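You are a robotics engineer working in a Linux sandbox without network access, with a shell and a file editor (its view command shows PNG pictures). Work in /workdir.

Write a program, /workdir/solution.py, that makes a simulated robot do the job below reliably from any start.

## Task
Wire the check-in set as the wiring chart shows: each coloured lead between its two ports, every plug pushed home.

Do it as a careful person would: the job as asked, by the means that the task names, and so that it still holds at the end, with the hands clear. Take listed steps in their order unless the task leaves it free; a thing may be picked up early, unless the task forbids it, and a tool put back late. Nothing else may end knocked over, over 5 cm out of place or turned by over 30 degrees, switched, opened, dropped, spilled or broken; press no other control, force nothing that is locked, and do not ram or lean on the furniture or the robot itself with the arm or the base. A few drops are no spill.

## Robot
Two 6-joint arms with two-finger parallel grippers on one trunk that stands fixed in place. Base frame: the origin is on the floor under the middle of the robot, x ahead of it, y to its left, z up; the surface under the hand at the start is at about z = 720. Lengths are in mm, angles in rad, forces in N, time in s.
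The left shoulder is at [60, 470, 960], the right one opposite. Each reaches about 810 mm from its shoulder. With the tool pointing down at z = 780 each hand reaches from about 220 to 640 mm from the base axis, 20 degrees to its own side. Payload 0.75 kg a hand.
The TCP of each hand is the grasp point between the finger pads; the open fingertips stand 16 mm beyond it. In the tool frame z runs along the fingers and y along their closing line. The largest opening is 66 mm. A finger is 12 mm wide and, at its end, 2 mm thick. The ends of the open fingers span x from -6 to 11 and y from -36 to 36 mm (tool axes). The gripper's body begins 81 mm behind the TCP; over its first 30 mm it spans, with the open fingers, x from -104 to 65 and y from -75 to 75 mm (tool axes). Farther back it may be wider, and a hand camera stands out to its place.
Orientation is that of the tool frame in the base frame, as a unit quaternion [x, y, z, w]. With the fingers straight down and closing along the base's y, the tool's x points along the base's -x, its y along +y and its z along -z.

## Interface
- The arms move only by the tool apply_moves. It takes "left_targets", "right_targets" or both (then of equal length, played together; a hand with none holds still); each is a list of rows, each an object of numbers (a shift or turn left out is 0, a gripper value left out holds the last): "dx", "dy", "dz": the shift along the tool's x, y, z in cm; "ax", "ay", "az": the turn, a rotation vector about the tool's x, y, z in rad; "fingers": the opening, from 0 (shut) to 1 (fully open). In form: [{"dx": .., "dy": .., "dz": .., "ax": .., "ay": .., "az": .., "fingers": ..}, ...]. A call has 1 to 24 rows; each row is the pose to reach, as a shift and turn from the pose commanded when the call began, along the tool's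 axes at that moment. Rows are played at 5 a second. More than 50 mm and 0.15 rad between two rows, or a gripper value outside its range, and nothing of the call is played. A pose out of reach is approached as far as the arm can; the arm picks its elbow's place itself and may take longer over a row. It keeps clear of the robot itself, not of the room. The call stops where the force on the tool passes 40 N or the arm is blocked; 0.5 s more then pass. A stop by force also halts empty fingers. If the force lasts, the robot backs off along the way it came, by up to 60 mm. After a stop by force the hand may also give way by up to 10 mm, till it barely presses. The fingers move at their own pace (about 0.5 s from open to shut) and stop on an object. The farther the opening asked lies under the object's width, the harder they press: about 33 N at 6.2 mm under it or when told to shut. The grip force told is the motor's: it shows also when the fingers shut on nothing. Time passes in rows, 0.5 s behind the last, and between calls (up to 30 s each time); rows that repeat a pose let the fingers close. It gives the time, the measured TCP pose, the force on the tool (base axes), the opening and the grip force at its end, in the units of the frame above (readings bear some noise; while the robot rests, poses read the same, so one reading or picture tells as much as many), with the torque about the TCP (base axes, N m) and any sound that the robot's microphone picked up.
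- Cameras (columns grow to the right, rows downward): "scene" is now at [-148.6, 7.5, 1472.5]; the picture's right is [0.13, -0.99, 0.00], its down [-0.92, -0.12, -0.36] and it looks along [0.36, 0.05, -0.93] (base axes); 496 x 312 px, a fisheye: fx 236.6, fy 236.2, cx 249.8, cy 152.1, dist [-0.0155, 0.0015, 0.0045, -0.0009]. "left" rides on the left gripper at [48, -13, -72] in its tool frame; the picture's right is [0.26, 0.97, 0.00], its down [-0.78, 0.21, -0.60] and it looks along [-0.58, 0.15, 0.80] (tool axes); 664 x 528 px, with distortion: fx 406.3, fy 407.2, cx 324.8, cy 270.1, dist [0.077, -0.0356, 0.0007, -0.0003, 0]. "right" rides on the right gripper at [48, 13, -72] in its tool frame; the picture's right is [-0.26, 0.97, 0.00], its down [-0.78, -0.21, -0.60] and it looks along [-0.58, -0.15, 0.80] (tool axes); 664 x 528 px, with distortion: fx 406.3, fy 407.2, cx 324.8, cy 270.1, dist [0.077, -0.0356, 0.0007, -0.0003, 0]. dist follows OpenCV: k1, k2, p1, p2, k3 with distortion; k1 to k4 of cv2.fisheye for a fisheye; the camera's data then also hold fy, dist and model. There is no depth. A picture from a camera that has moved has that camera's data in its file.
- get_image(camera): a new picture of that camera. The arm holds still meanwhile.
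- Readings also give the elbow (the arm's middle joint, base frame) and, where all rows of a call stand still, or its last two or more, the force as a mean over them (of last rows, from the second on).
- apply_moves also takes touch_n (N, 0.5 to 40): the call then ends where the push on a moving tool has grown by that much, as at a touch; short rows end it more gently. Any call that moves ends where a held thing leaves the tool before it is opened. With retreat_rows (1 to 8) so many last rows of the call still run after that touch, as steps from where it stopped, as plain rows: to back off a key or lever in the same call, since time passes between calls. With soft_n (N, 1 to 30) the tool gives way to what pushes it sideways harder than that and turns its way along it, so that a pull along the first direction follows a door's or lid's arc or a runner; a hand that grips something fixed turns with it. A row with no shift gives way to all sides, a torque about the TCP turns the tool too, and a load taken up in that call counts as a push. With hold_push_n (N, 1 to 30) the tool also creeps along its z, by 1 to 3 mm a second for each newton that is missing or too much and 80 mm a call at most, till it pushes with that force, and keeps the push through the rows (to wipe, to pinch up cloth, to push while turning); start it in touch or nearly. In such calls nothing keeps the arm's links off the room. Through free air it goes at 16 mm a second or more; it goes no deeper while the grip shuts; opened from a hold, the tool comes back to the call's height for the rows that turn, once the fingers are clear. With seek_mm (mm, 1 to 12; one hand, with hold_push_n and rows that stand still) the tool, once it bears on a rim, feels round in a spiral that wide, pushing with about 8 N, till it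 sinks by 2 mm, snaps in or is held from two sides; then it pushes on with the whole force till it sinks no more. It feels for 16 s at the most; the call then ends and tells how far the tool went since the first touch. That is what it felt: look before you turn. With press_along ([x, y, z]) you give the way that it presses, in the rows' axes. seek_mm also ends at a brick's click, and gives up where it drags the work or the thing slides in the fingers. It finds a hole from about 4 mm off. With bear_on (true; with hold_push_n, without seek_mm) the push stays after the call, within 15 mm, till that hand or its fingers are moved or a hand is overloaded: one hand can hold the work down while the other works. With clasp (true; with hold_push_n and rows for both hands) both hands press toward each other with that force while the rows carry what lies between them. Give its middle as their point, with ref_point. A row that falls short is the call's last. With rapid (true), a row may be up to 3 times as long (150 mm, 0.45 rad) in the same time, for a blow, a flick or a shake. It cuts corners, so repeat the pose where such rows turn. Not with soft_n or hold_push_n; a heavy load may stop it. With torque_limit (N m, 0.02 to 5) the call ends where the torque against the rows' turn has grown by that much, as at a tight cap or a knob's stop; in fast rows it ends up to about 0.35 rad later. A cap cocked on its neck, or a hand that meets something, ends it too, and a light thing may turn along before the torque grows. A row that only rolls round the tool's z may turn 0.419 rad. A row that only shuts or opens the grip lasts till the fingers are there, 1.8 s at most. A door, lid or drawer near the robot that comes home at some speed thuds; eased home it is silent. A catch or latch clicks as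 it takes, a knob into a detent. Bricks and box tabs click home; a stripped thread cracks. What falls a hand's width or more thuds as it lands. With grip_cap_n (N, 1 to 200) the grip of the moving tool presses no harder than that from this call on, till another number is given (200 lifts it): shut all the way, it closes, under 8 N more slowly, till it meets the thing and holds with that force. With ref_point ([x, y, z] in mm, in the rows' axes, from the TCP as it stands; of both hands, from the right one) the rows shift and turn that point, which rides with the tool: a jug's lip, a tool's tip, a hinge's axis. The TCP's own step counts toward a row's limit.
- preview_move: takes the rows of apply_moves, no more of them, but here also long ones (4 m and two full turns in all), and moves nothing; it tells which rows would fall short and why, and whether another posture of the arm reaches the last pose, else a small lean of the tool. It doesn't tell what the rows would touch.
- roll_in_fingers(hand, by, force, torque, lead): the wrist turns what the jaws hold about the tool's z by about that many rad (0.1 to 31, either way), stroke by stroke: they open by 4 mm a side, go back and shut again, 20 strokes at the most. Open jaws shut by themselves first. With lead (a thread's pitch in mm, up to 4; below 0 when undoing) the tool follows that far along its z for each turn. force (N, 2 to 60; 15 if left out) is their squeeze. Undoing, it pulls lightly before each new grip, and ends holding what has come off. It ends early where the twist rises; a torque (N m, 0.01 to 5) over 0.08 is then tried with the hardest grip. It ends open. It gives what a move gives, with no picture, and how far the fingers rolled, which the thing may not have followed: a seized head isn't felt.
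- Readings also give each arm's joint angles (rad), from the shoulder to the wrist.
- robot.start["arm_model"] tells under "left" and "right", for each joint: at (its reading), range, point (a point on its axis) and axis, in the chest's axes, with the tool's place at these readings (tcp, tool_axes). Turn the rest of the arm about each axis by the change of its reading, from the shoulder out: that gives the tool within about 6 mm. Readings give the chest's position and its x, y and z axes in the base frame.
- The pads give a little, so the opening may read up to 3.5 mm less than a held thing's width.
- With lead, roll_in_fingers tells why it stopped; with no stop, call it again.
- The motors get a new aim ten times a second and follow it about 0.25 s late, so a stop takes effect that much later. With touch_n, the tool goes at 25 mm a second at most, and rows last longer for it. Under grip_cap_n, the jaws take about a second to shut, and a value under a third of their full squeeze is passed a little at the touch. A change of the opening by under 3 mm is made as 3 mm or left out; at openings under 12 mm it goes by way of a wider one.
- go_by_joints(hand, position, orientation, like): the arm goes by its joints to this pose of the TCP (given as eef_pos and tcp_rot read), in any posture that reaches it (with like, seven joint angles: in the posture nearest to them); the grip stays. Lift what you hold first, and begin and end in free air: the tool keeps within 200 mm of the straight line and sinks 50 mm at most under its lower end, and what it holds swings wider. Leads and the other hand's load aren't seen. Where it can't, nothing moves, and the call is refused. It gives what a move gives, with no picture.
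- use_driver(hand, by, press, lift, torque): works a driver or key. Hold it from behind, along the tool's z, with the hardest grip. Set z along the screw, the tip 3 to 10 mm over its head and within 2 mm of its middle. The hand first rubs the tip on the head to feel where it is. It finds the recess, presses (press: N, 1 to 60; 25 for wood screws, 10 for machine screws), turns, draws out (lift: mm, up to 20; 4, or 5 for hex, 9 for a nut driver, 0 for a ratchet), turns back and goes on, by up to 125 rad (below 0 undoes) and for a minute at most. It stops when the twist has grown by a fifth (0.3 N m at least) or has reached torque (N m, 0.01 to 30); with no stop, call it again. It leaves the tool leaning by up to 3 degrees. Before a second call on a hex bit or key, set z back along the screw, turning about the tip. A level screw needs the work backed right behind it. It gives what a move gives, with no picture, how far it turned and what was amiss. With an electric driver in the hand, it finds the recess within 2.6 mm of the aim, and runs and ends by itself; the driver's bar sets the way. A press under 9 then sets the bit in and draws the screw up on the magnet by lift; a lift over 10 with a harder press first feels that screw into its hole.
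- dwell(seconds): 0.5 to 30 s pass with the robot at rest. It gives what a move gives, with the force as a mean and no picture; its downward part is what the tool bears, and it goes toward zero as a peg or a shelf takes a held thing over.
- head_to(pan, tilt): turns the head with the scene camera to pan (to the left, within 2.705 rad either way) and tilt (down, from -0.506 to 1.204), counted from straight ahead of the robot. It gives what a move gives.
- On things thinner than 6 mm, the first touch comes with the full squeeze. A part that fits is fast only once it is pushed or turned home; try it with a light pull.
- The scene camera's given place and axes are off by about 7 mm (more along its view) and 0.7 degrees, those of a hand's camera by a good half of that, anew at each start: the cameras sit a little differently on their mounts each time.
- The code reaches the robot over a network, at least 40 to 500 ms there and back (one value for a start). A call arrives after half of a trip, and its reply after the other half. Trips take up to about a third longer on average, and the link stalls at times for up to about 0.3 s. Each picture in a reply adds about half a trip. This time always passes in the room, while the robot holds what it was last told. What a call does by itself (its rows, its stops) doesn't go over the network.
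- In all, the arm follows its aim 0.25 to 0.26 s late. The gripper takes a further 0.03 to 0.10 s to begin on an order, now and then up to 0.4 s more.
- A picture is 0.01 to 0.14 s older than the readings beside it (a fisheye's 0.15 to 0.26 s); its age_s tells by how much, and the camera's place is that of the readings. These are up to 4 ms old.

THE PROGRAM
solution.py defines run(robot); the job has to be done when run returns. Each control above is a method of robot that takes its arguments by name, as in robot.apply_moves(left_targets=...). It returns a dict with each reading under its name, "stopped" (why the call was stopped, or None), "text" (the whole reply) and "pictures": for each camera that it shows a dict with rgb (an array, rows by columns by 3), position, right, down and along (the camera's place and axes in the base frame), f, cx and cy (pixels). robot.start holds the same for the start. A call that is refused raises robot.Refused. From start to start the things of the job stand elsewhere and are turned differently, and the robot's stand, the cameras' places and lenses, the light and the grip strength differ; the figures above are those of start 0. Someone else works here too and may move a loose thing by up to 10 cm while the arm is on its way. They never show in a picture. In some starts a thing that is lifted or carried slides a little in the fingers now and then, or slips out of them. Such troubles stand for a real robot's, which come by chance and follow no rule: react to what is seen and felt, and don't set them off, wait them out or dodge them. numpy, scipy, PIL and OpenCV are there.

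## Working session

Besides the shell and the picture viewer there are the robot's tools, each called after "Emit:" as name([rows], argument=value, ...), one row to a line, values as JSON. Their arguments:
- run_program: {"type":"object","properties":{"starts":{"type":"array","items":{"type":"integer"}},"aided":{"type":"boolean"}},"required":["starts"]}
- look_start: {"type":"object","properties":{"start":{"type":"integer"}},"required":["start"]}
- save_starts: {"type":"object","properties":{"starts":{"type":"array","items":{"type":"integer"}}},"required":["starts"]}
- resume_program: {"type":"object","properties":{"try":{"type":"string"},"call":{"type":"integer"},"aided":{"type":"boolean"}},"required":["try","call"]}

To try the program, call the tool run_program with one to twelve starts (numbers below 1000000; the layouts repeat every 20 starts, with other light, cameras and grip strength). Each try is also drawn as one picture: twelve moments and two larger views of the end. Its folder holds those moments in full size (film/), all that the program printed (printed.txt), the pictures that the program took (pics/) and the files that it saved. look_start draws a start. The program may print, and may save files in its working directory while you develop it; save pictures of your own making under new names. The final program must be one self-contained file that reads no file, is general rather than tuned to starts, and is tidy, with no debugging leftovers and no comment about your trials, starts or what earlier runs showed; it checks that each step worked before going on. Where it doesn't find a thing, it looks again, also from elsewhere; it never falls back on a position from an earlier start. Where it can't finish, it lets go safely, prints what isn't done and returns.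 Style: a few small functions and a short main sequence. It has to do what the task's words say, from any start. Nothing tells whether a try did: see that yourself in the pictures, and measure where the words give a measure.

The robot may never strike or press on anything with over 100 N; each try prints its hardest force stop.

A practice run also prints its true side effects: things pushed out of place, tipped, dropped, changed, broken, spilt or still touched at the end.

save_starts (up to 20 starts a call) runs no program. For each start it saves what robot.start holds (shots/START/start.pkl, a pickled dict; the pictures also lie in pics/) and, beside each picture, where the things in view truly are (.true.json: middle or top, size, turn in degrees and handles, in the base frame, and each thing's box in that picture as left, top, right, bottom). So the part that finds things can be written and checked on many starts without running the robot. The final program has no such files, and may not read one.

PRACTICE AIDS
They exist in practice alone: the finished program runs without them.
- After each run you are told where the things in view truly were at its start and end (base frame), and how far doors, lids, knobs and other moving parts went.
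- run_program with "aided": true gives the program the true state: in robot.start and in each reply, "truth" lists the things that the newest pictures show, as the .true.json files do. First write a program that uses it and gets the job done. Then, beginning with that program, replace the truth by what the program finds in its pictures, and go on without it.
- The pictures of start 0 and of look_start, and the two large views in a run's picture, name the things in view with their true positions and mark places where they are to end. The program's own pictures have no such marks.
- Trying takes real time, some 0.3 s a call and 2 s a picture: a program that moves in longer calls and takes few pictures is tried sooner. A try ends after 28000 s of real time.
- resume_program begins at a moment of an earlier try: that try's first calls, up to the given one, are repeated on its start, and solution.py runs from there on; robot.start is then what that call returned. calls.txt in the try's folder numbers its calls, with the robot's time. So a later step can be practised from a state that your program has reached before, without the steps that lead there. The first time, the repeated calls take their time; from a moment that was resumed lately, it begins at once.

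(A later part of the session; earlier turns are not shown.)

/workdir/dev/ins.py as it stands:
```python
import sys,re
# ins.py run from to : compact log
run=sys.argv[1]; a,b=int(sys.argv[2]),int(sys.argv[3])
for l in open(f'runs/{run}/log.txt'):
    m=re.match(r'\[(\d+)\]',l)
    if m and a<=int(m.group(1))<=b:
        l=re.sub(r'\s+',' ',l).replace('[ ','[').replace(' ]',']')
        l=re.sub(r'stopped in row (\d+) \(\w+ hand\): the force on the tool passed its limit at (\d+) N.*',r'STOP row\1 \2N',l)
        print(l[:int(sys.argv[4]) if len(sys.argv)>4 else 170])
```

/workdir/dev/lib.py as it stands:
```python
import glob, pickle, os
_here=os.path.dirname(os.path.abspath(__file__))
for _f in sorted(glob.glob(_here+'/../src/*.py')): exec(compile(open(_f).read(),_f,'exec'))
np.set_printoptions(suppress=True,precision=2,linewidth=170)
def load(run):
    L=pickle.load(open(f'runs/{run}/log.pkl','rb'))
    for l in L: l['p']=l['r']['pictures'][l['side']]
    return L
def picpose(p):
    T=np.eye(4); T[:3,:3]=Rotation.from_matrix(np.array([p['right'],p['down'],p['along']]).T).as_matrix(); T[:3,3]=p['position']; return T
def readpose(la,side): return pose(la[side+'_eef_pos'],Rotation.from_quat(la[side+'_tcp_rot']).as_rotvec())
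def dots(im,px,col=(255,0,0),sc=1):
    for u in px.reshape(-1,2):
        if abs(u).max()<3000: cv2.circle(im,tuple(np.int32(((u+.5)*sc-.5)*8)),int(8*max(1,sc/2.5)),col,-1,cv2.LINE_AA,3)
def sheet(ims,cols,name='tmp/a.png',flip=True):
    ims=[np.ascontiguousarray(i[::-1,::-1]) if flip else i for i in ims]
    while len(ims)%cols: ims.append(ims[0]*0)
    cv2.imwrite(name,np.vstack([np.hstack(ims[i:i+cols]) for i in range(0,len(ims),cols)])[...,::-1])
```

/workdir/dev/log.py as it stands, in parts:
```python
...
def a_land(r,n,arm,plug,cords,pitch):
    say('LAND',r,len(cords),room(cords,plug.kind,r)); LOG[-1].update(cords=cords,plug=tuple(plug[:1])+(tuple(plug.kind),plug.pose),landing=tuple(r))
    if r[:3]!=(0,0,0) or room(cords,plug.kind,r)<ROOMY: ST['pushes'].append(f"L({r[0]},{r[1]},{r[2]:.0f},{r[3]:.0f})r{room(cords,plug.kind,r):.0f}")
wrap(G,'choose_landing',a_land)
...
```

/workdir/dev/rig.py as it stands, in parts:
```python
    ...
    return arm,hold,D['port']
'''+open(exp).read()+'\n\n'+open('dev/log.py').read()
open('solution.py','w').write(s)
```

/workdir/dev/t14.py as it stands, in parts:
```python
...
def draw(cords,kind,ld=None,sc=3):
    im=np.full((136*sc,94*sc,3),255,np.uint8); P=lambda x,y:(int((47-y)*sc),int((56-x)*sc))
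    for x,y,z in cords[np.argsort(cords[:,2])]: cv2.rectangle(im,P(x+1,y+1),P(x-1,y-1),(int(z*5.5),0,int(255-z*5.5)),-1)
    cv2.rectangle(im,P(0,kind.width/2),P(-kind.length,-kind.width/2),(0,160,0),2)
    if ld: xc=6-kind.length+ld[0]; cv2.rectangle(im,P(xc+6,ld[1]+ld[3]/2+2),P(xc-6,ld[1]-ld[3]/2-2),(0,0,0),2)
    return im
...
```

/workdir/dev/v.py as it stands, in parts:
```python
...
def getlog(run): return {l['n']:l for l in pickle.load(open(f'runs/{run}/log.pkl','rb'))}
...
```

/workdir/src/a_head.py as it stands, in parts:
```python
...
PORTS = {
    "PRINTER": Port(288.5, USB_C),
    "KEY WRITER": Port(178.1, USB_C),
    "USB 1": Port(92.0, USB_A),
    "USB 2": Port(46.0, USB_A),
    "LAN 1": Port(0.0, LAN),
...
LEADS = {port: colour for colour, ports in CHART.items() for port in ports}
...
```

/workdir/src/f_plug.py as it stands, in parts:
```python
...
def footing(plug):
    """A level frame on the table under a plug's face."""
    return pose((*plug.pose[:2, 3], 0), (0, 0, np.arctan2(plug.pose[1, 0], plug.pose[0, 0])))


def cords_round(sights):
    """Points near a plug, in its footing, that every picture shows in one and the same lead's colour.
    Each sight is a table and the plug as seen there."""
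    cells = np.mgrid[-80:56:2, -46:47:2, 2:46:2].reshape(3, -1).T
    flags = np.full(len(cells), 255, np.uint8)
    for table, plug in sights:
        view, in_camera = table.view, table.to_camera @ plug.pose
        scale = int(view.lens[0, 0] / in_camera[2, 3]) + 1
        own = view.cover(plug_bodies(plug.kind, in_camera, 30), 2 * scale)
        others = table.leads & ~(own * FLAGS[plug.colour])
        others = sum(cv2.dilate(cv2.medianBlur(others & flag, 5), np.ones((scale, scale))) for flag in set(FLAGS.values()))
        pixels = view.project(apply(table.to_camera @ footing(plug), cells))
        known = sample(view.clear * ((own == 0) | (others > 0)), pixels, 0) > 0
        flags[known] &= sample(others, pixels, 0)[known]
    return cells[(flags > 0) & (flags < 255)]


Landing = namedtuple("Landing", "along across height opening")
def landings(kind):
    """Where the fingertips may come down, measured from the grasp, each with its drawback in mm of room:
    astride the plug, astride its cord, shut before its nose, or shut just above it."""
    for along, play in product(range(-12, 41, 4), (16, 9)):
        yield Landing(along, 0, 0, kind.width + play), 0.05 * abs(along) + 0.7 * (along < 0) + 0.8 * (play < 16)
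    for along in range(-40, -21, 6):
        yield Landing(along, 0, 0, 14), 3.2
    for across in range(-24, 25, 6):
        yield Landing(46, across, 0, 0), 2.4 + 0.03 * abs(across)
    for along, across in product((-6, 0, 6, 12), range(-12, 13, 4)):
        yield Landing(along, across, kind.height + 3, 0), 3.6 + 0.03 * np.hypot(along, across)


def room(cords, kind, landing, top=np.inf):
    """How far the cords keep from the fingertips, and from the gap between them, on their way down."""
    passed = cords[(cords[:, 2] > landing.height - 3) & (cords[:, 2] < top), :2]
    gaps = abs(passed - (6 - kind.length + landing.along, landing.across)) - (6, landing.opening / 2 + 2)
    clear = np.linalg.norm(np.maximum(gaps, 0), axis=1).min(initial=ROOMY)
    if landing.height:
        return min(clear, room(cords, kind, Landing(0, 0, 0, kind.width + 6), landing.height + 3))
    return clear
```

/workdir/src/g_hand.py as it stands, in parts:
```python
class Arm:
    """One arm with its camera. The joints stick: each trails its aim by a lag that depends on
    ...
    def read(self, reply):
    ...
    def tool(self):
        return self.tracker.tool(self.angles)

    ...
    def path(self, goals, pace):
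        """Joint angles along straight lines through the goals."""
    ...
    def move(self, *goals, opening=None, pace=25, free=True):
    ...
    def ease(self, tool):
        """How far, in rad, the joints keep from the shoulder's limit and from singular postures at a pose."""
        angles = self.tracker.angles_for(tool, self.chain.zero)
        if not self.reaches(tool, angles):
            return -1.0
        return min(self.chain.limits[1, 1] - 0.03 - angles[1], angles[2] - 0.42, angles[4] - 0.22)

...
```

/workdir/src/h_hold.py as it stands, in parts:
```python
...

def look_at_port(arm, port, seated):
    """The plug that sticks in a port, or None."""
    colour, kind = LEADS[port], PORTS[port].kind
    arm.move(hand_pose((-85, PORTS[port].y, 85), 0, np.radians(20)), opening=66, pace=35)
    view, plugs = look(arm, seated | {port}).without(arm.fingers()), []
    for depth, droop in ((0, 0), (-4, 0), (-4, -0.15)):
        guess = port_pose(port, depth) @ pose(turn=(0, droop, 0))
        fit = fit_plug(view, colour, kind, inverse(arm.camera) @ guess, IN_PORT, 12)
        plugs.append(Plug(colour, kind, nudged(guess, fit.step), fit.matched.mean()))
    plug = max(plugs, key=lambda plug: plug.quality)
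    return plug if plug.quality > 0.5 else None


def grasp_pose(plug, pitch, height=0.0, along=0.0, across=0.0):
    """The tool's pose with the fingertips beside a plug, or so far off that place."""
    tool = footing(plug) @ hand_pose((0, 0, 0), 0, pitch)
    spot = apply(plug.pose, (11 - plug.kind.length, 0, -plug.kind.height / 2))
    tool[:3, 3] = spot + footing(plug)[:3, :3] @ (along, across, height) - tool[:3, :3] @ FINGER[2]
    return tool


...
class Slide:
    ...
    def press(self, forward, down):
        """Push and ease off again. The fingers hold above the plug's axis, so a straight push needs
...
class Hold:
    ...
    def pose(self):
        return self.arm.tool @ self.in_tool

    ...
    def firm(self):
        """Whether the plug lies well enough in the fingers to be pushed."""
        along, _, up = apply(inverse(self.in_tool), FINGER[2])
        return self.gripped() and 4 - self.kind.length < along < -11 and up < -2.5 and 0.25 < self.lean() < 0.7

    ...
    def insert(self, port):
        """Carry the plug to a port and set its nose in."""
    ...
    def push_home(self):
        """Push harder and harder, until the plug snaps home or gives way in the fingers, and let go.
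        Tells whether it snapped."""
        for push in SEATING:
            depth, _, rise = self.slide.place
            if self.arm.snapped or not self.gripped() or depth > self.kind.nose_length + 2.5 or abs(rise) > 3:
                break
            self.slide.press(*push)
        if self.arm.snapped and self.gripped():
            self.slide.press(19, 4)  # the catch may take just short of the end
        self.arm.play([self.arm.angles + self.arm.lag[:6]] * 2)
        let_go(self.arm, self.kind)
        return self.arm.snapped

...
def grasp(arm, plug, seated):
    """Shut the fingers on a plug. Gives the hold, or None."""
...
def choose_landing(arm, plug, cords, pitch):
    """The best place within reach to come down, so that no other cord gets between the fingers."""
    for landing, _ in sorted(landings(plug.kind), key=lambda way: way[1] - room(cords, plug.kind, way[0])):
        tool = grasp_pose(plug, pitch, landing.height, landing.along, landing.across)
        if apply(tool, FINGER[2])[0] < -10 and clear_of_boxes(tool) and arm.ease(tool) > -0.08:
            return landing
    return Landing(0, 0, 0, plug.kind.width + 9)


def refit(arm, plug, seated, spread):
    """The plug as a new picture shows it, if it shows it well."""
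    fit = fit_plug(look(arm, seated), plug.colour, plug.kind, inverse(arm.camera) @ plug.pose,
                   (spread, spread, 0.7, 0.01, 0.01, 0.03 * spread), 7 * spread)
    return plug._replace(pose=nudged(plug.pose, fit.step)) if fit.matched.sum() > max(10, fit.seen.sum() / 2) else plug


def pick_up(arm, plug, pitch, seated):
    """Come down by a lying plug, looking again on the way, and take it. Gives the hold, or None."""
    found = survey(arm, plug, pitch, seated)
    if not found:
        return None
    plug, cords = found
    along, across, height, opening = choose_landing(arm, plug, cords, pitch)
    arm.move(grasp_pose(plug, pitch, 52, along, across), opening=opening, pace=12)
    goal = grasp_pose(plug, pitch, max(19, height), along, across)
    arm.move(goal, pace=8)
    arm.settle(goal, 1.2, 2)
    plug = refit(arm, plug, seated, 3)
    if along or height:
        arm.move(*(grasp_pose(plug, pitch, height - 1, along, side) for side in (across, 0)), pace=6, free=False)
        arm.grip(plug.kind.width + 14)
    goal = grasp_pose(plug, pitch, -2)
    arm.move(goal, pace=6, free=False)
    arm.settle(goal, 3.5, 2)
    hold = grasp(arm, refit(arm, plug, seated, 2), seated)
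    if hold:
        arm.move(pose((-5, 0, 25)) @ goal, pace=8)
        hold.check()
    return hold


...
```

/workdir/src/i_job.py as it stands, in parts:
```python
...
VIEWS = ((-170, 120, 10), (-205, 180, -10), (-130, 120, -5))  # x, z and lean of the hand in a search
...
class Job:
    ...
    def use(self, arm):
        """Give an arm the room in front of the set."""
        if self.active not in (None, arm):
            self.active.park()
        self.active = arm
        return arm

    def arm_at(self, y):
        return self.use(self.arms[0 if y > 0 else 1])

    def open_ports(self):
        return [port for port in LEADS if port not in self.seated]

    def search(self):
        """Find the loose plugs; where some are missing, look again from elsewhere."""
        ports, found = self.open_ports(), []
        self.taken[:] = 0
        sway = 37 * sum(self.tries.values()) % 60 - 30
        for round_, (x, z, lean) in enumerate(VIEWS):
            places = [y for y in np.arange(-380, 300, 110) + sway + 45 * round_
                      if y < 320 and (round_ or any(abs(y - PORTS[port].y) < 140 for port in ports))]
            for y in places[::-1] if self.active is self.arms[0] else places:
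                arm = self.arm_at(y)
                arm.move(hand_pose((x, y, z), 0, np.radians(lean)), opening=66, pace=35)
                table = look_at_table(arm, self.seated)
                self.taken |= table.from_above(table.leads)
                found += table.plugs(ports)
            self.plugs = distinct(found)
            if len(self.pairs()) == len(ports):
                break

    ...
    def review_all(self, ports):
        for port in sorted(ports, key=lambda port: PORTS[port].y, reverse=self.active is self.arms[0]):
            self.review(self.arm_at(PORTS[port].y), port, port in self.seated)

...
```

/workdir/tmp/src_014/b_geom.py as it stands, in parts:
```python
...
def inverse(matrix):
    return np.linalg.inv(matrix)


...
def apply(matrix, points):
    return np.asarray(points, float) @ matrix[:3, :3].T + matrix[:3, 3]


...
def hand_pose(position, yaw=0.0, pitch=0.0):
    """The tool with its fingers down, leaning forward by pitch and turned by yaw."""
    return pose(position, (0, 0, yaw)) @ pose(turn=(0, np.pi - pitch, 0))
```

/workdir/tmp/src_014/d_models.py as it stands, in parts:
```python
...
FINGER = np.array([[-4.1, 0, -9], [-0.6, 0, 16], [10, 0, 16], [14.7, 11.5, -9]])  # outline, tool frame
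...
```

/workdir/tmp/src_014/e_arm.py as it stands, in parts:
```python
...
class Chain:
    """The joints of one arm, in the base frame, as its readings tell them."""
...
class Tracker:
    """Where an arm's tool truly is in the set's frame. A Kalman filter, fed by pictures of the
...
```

```bash
cd /workdir; python3 dev/ins.py 015_start1 127 160 150 | grep -v creep; python3 dev/ins.py 015_start1 355 400 140 | grep -v creep| head -24;  grep -n MEASURE runs/015_start1/log.txt | sed -n 9,18p
```

```text
[127] SEARCH from 100 [('oC', [-61, 170, -2], 1.0), ('oA', [-65, 37, 8], 1.0), ('bLAN', [-60, 80, 29], 0.98), ('rDC', [-137, -266, -6], 0.98), ('rDC',
[127] PICK [127] r30 bLAN [-60, 80, 29] 
[129] LAND Landing(along=0, across=0, height=0, opening=31.9) 3536 5.0 
[133] refit (39, 59) [0.3 -0.1 -0.1 -0.3 -0.3 -0.] tips [-15.4 0.9 18.4] 
[137] refit (35, 54) [0.3 -0.5 -0.1 -0.1 -0.1 -0.5] tips [-12.3 1.1 0.3] 
[140] nose [-58.1 -11.5 -24.3 -0.6 0.6 27.9] in [11. -0.3 -11.9 -0. -0.3 -0.3] (32, 37) 1 m 42 True True w 15.0 truth [-80. 69. 17.] est [-79.2 69.3 1
[140] PICKED True 15.0 (32, 37) 
[142] nose [-39. -0.4 43.7 0.2 0.6 0.3] in [10.3 -0.1 -11.7 -0.1 0.5 -0.] (31, 36) 1 m 128 True False w 15.0 truth [-63. -47. 85.] est [-62.9 -46.6 85
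[143] nose [-38.8 -0.6 43.9 0.1 0. 0.1] in [10.5 -0.2 -11.7 -0.2 -0.2 -0.2] (29, 37) 1 m 130 True True w 15.0 truth [-63. -47. 85.] est [-62.7 -46.7 8
[145] nose [-30.3 -0.4 0.9 0.1 0.6 0.1] in [10.6 -0.2 -11.8 -0.1 0.3 -0.1] (31, 37) 1 m 39 True True w 15.0 truth [-55. -46. 42.] est [-54.2 -46.4 42.
[147] nose [-20.3 0.7 6.2 0.3 0.9 -0.3] in [10.2 -0.1 -11.7 0.1 0.9 -0.1] (33, 36) 1 m 31 True False w 15.0 truth [-44. -45. 47.] est [-44.2 -45.2 47.
[147] FELT LAN 2 False [1.5 0.1 0.2] 
[148] nose [-20.3 0.6 6.2 0.3 1. -0.5] in [10.1 -0.1 -11.6 0. 1. -0.2] (32, 37) 1 m 33 True False w 15.0 truth [-44. -45. 47.] est [-44.2 -45.2 47.6] 
[150] nose [-43.1 3.1 38.8 0.2 -0.6 0.5] in [10.4 -0.1 -11.7 -0.1 0.1 0.1] (32, 37) 1 m 115 True True w 15.0 truth [-67. -43. 79.] est [-67. -43.1 79.
[152] nose [-42.8 -2.2 -18.7 -0. -0.6 -0.3] in [10.9 -0.2 -11.8 -0.1 -0.6 -0.] (31, 37) 1 m 44 True True w 15.0 truth [-67. -48. 22.] est [-66.7 -48.1
[155] PUT [-55. -46.] 
[155] DONE [127] r30 bLAN [-60, 80, 29] nofeel put 
[356] refit (45, 51) [-0.1 -0.5 0. -0.3 0.4 -0.2] tips [-15.8 0.6 0.6] 
[359] nose [-118.5 -0.3 -12.6 0.8 2. -36.6] in [14.7 -0.2 -13.9 0.1 2.2 -0.4] (27, 34) 1 m 11 True True w 15.8 truth [-137. -79. 29.] est [-
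[359] PICKED True 15.8 (27, 34) 
[361] nose [-43.7 0.7 37.3 -0.1 0.3 -0.2] in [14. -0.3 -13.7 -0. 2.4 -0.7] (26, 34) 1 m 126 True True w 16.1 truth [-66. 47. 78.] est [-66.6
[362] nose [-43.6 0.7 37.3 -0.3 0.4 -0.2] in [14.1 -0.3 -13.7 -0.2 2.5 -0.6] (28, 34) 1 m 126 True True w 16.1 truth [-66. 47. 78.] est [-66
[364] nose [-31.5 -0.4 6.5 -0.3 0.1 -0.2] in [14.3 -0.2 -13.7 -0.2 2.4 -0.6] (31, 34) 1 m 69 True True w 16.1 truth [-55. 45. 47.] est [-54.
[366] nose [-19.9 -1.1 6. 0.3 -0.4 -0.4] in [14.1 -0.3 -13.5 0.2 2.1 -0.8] (27, 34) 1 m 61 True True w 16.1 truth [-43. 45. 47.] est [-42.8 
[375] press 5 0 [-1.5 1.7 -2.3] [0.4 0. 0.3] 15.8 
[376] nose [-1.5 2.1 2.9 0.5 0.3 0.7] in [13.9 -0.2 -13.4 0.2 2.3 -0.6] (28, 34) 1 m 72 True True w 15.8 truth [-24. 48. 44.] est [-24.4 47.
[378] FELT USB 2 True [1.5 -0.1 -0.7] 
[380] nose [-32.1 -0.6 -4.1 -0.3 2.9 0.1] in [14. -0.2 -14.2 0.2 5.4 -0.4] (29, 33) 1 m 64 True True w 15.8 truth [-55. 45. 38.] est [-55. 4
[382] nose [-18.7 -0.1 -1.5 0.3 0.5 -0.4] in [14. -0.2 -14.4 0.2 5.9 -0.4] (27, 32) 1 m 60 True True w 15.8 truth [-41. 46. 40.] est [-41.6 
[382] ENTER USB 2 False 
[383] nose [-18.6 -0.5 -1.1 0.2 0.7 -0.5] in [14.1 -0.3 -14.4 0.2 6. -0.5] (29, 32) 1 m 55 True True w 15.8 truth [-41. 45. 40.] est [-41.5 
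[385] nose [-33. 0.1 5. 0.3 -0.6 0.2] in [14.2 -0.3 -14.4 0.5 5.5 -0.6] (28, 33) 1 m 69 True True w 15.8 truth [-56. 46. 46.] est [-55.9 46.
[387] nose [-21. -0.3 5.5 -0.1 0.3 0.1] in [14. -0.2 -14.2 0.7 5.6 -0.5] (28, 33) 1 m 71 True True w 15.8 truth [-44. 46. 46.] est [-43.9 45
[396] press 5 0 [-1.6 2.3 -2.] [0.3 0.2 -0.1] 15.8 
[397] nose [-1.5 2.5 3.6 0.5 0.2 0.4] in [13.8 -0.1 -14.2 0.7 5.6 -0.2] (28, 33) 1 m 76 True True w 15.8 truth [-24. 48. 44.] est [-24.4 48.
[399] FELT USB 2 True [1.5 -0.2 -0.7] 
371:[788] MEASURE POWER [-0.  -0.1 -0.  -0.7 -1.2  0. ] 0.8
372:[790] MEASURE DOOR LOCKS [-0.8  0.3  0.1  0.1  1.9 -0.1] 0.73
373:[792] MEASURE DC IN [-0.5  0.1 -0.  -0.2 -0.5  0.4] 0.96
374:[794] MEASURE LAN 2 [-0.5  0.2 -0.  -0.2  1.2 -0.5] 0.96
375:[796] MEASURE USB 2 None None
376:[798] MEASURE USB 1 [-0.6  0.3 -0.   0.   0.8  0.4] 0.93
377:[800] MEASURE KEY WRITER [ 0.  -0.1 -0.  -0.1  0.2  0.3] 1.0
378:[802] MEASURE PRINTER [-0.5 -0.1 -0.   0.1  0.2  0.6] 0.9
380:[838] MEASURE USB 2 None None
383:[873] MEASURE USB 2 None None
```

```bash
cd /workdir && python3 dev/v.py 015_start1 4 0.6 0 794 796 798 838 129 137 140 147
```

```text
(no output)
```

View /workdir/tmp/a.png

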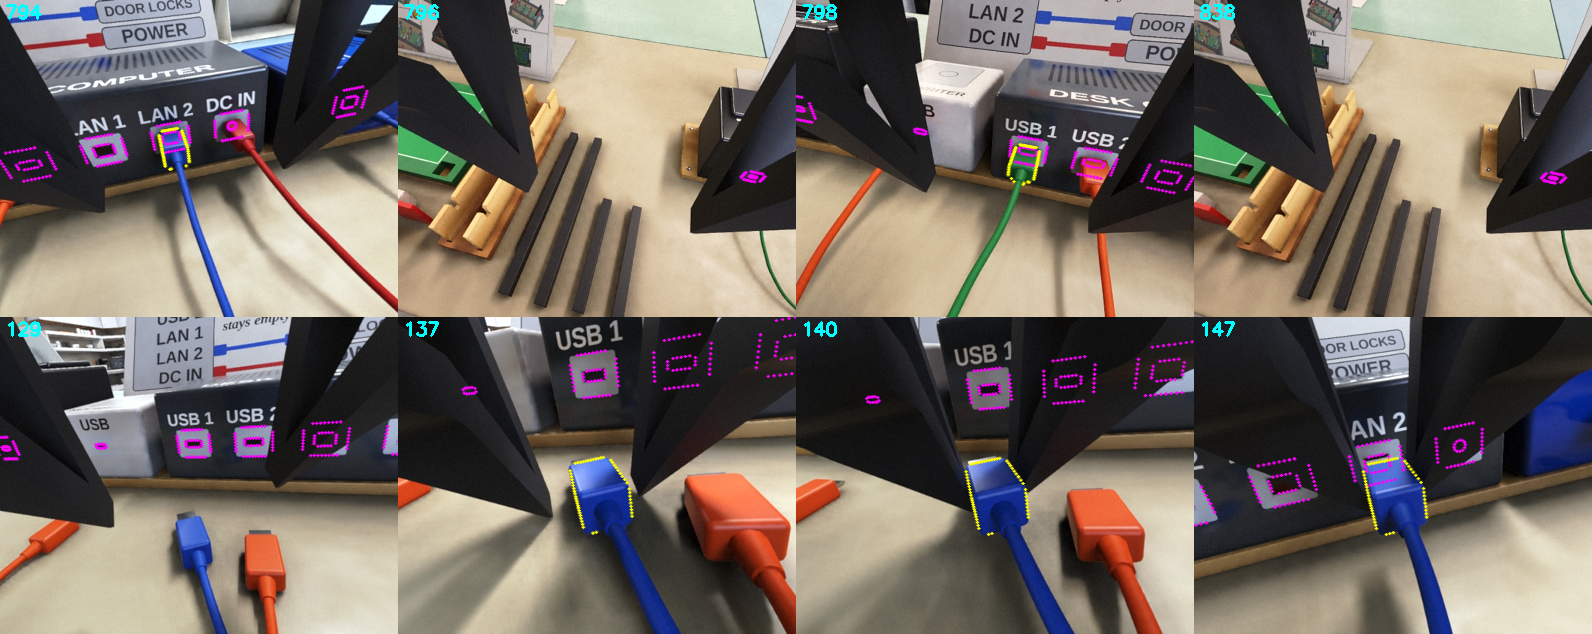

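```bash
cd /workdir && cat > dev/ed.py <<'EOF'
def sub(f,a,b):
    f='/workdir/'+f; s=open(f).read(); assert s.count(a)>=1,(f,a); open(f,'w').write(s.replace(a,b))
def cut(f,a,b,new):
    f='/workdir/'+f; s=open(f).read(); i=s.index(a); j=s.index(b,i) if b else len(s); open(f,'w').write(s[:i]+new+s[j:])
EOF
python3 - <<'EOF'
import sys; sys.path.insert(0,'dev')
from ed import *
f='src/f_plug.py'
sub(f,'(6 - kind.length + landing.along, landing.across)','(15.5 - kind.length + landing.along, landing.across)')
sub(f,'Landing(46, across, 0, 0)','Landing(kind.length + kind.nose_length + 3, across, 0, 0)')
sub(f,'range(-12, 41, 4)','range(-16, 37, 4)')
sub(f,'range(-40, -21, 6)','range(-42, -23, 6)')
sub(f,'product((-6, 0, 6, 12), range(-12, 13, 4))','product((-12, -6, 0, 6), range(-12, 13, 4))')
sub(f,'np.mgrid[-80:56:2,','np.mgrid[-70:50:2,')
f='src/h_hold.py'
sub(f,'apply(tool, FINGER[2])[0] < -10 and','apply(tool, FINGER[1])[0] < -8 and')
sub(f,'< along < -11 and','< along < -10 and')
sub(f,'self.slide.press(19, 4)','self.slide.press(16, 3)')
sub(f,'''def look_at_port(arm, port, seated):
    """The plug that sticks in a port, or None."""
    colour, kind = LEADS[port], PORTS[port].kind
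    arm.move(hand_pose((-85, PORTS[port].y, 85), 0, np.radians(20)), opening=66, pace=35)
''','''def before_port(port):
    return hand_pose((-85, PORTS[port].y, 85), 0, np.radians(20))


def look_at_port(arm, port, seated):
    """The plug that sticks in a port, or None."""
    colour, kind = LEADS[port], PORTS[port].kind
    arm.move(before_port(port), opening=66, pace=35)
''')
cut(f,'''    goal = grasp_pose(plug, pitch, -2)
''','''    if hold:
        arm.move(pose((-5, 0, 25))''','''    for hops in ((-2,), (4, -2), (4, -2)):
        arm.move(*(grasp_pose(plug, pitch, hop) for hop in hops), pace=6, free=False)
        plug = refit(arm, plug, seated, 2)
        goal = grasp_pose(plug, pitch, -2)
        if all(abs(apply(inverse(footing(plug)), arm.tool[:3, 3]) - apply(inverse(footing(plug)), goal[:3, 3])) < (2, 3, 3.5)):
            break
    hold = grasp(arm, plug, seated)
''')
sub(f,'''        if all(abs(apply(inverse(footing(plug)), arm.tool[:3, 3]) - apply(inverse(footing(plug)), goal[:3, 3])) < (2, 3, 3.5)):
''','''        if all(abs((arm.tool - goal)[:3, 3] @ footing(plug)[:3, :3]) < (2.2, 3, 3.8)):
''')
f='src/i_job.py'
cut(f,'    def arm_at','    def open_ports','''    def arm_for(self, tool):
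        return self.use(max(self.arms, key=lambda arm: min(arm.ease(tool), 0.05) + 0.03 * (arm is self.active)))

''')
sub(f,'''                arm = self.arm_at(y)
                arm.move(hand_pose((x, y, z), 0, np.radians(lean)), opening=66, pace=35)
''','''                tool = hand_pose((x, y, z), 0, np.radians(lean))
                arm = self.arm_for(tool)
                arm.move(tool, opening=66, pace=35)
''')
sub(f,'self.arm_at(PORTS[port].y)','self.arm_for(before_port(port))')
sub('dev/log.py','f"L({r[0]},','f"L({r[0]:.0f},')
sub('dev/t14.py','xc=6-kind.length','xc=15.5-kind.length')
EOF
python3 dev/build.py dev/log.py; python3 - <<'EOF'
import sys; sys.path.insert(0,'/workdir/dev')
from v import *
for s,run in ((1,'015_start1'),(2,'014_start2')):
    st=pickle.load(open(f'shots/{s}/start.pkl','rb')); L=getlog(run)
    for side in ('left','right'):
        l=[l for l in L.values() if l['side']==side][-1]; a=Arm.__new__(Arm); a.chain=Chain(st,side); a.tracker=Tracker(a.chain,l['mount']); a.tracker.state=l['state']
        print(s,side,'port',[round(a.ease(before_port(p)),2) for p in PORTS])
        for x,z,lean in VIEWS: print('   ',np.array([a.ease(hand_pose((x,y,z),0,np.radians(lean))) for y in range(350,-420,-70)]))
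EOF
```

```text
1373 lines
1 left port [np.float64(0.44), np.float64(0.45), np.float64(0.18), -1.0, -1.0, -1.0, -1.0, -1.0, -1.0]
    [ 0.52  0.61  0.69  0.52  0.27 -1.   -1.   -1.   -1.   -1.   -1.  ]
    [ 1.    0.87  0.71  0.52  0.01 -1.   -1.   -1.   -1.   -1.   -1.  ]
    [ 0.77  0.65  0.51  0.3  -1.   -1.   -1.   -1.   -1.   -1.   -1.  ]
1 right port [-1.0, -1.0, np.float64(0.27), np.float64(0.41), np.float64(0.52), np.float64(0.45), np.float64(0.36), np.float64(0.2), np.float64(0.06)]
    [-1.   -1.   -1.    0.26  0.51  0.68  0.56  0.46  0.39  0.34  0.31]
    [-1.   -1.   -1.   -0.06  0.51  0.72  0.88  0.95  0.92  0.91  0.91]
    [-1.   -1.   -1.   -1.    0.31  0.52  0.66  0.78  0.73  0.7   0.69]
2 left port [np.float64(0.27), np.float64(0.48), np.float64(0.45), np.float64(0.32), np.float64(0.12), -1.0, -1.0, -1.0, -1.0]
    [ 0.4   0.47  0.57  0.69  0.54  0.29 -1.   -1.   -1.   -1.   -1.  ]
    [ 0.92  0.94  0.93  0.76  0.56  0.18 -1.   -1.   -1.   -1.   -1.  ]
    [ 0.7   0.76  0.73  0.58  0.38 -1.   -1.   -1.   -1.   -1.   -1.  ]
2 right port [-1.0, -1.0, np.float64(0.17), np.float64(0.35), np.float64(0.48), np.float64(0.54), np.float64(0.44), np.float64(0.26), np.float64(0.08)]
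    [-1.   -1.   -1.   -0.14  0.42  0.63  0.63  0.52  0.43  0.37  0.32]
    [-1.   -1.   -1.   -1.    0.41  0.66  0.84  0.95  0.92  0.91  0.92]
    [-1.   -1.   -1.   -1.    0.22  0.48  0.65  0.79  0.73  0.68  0.66]
```

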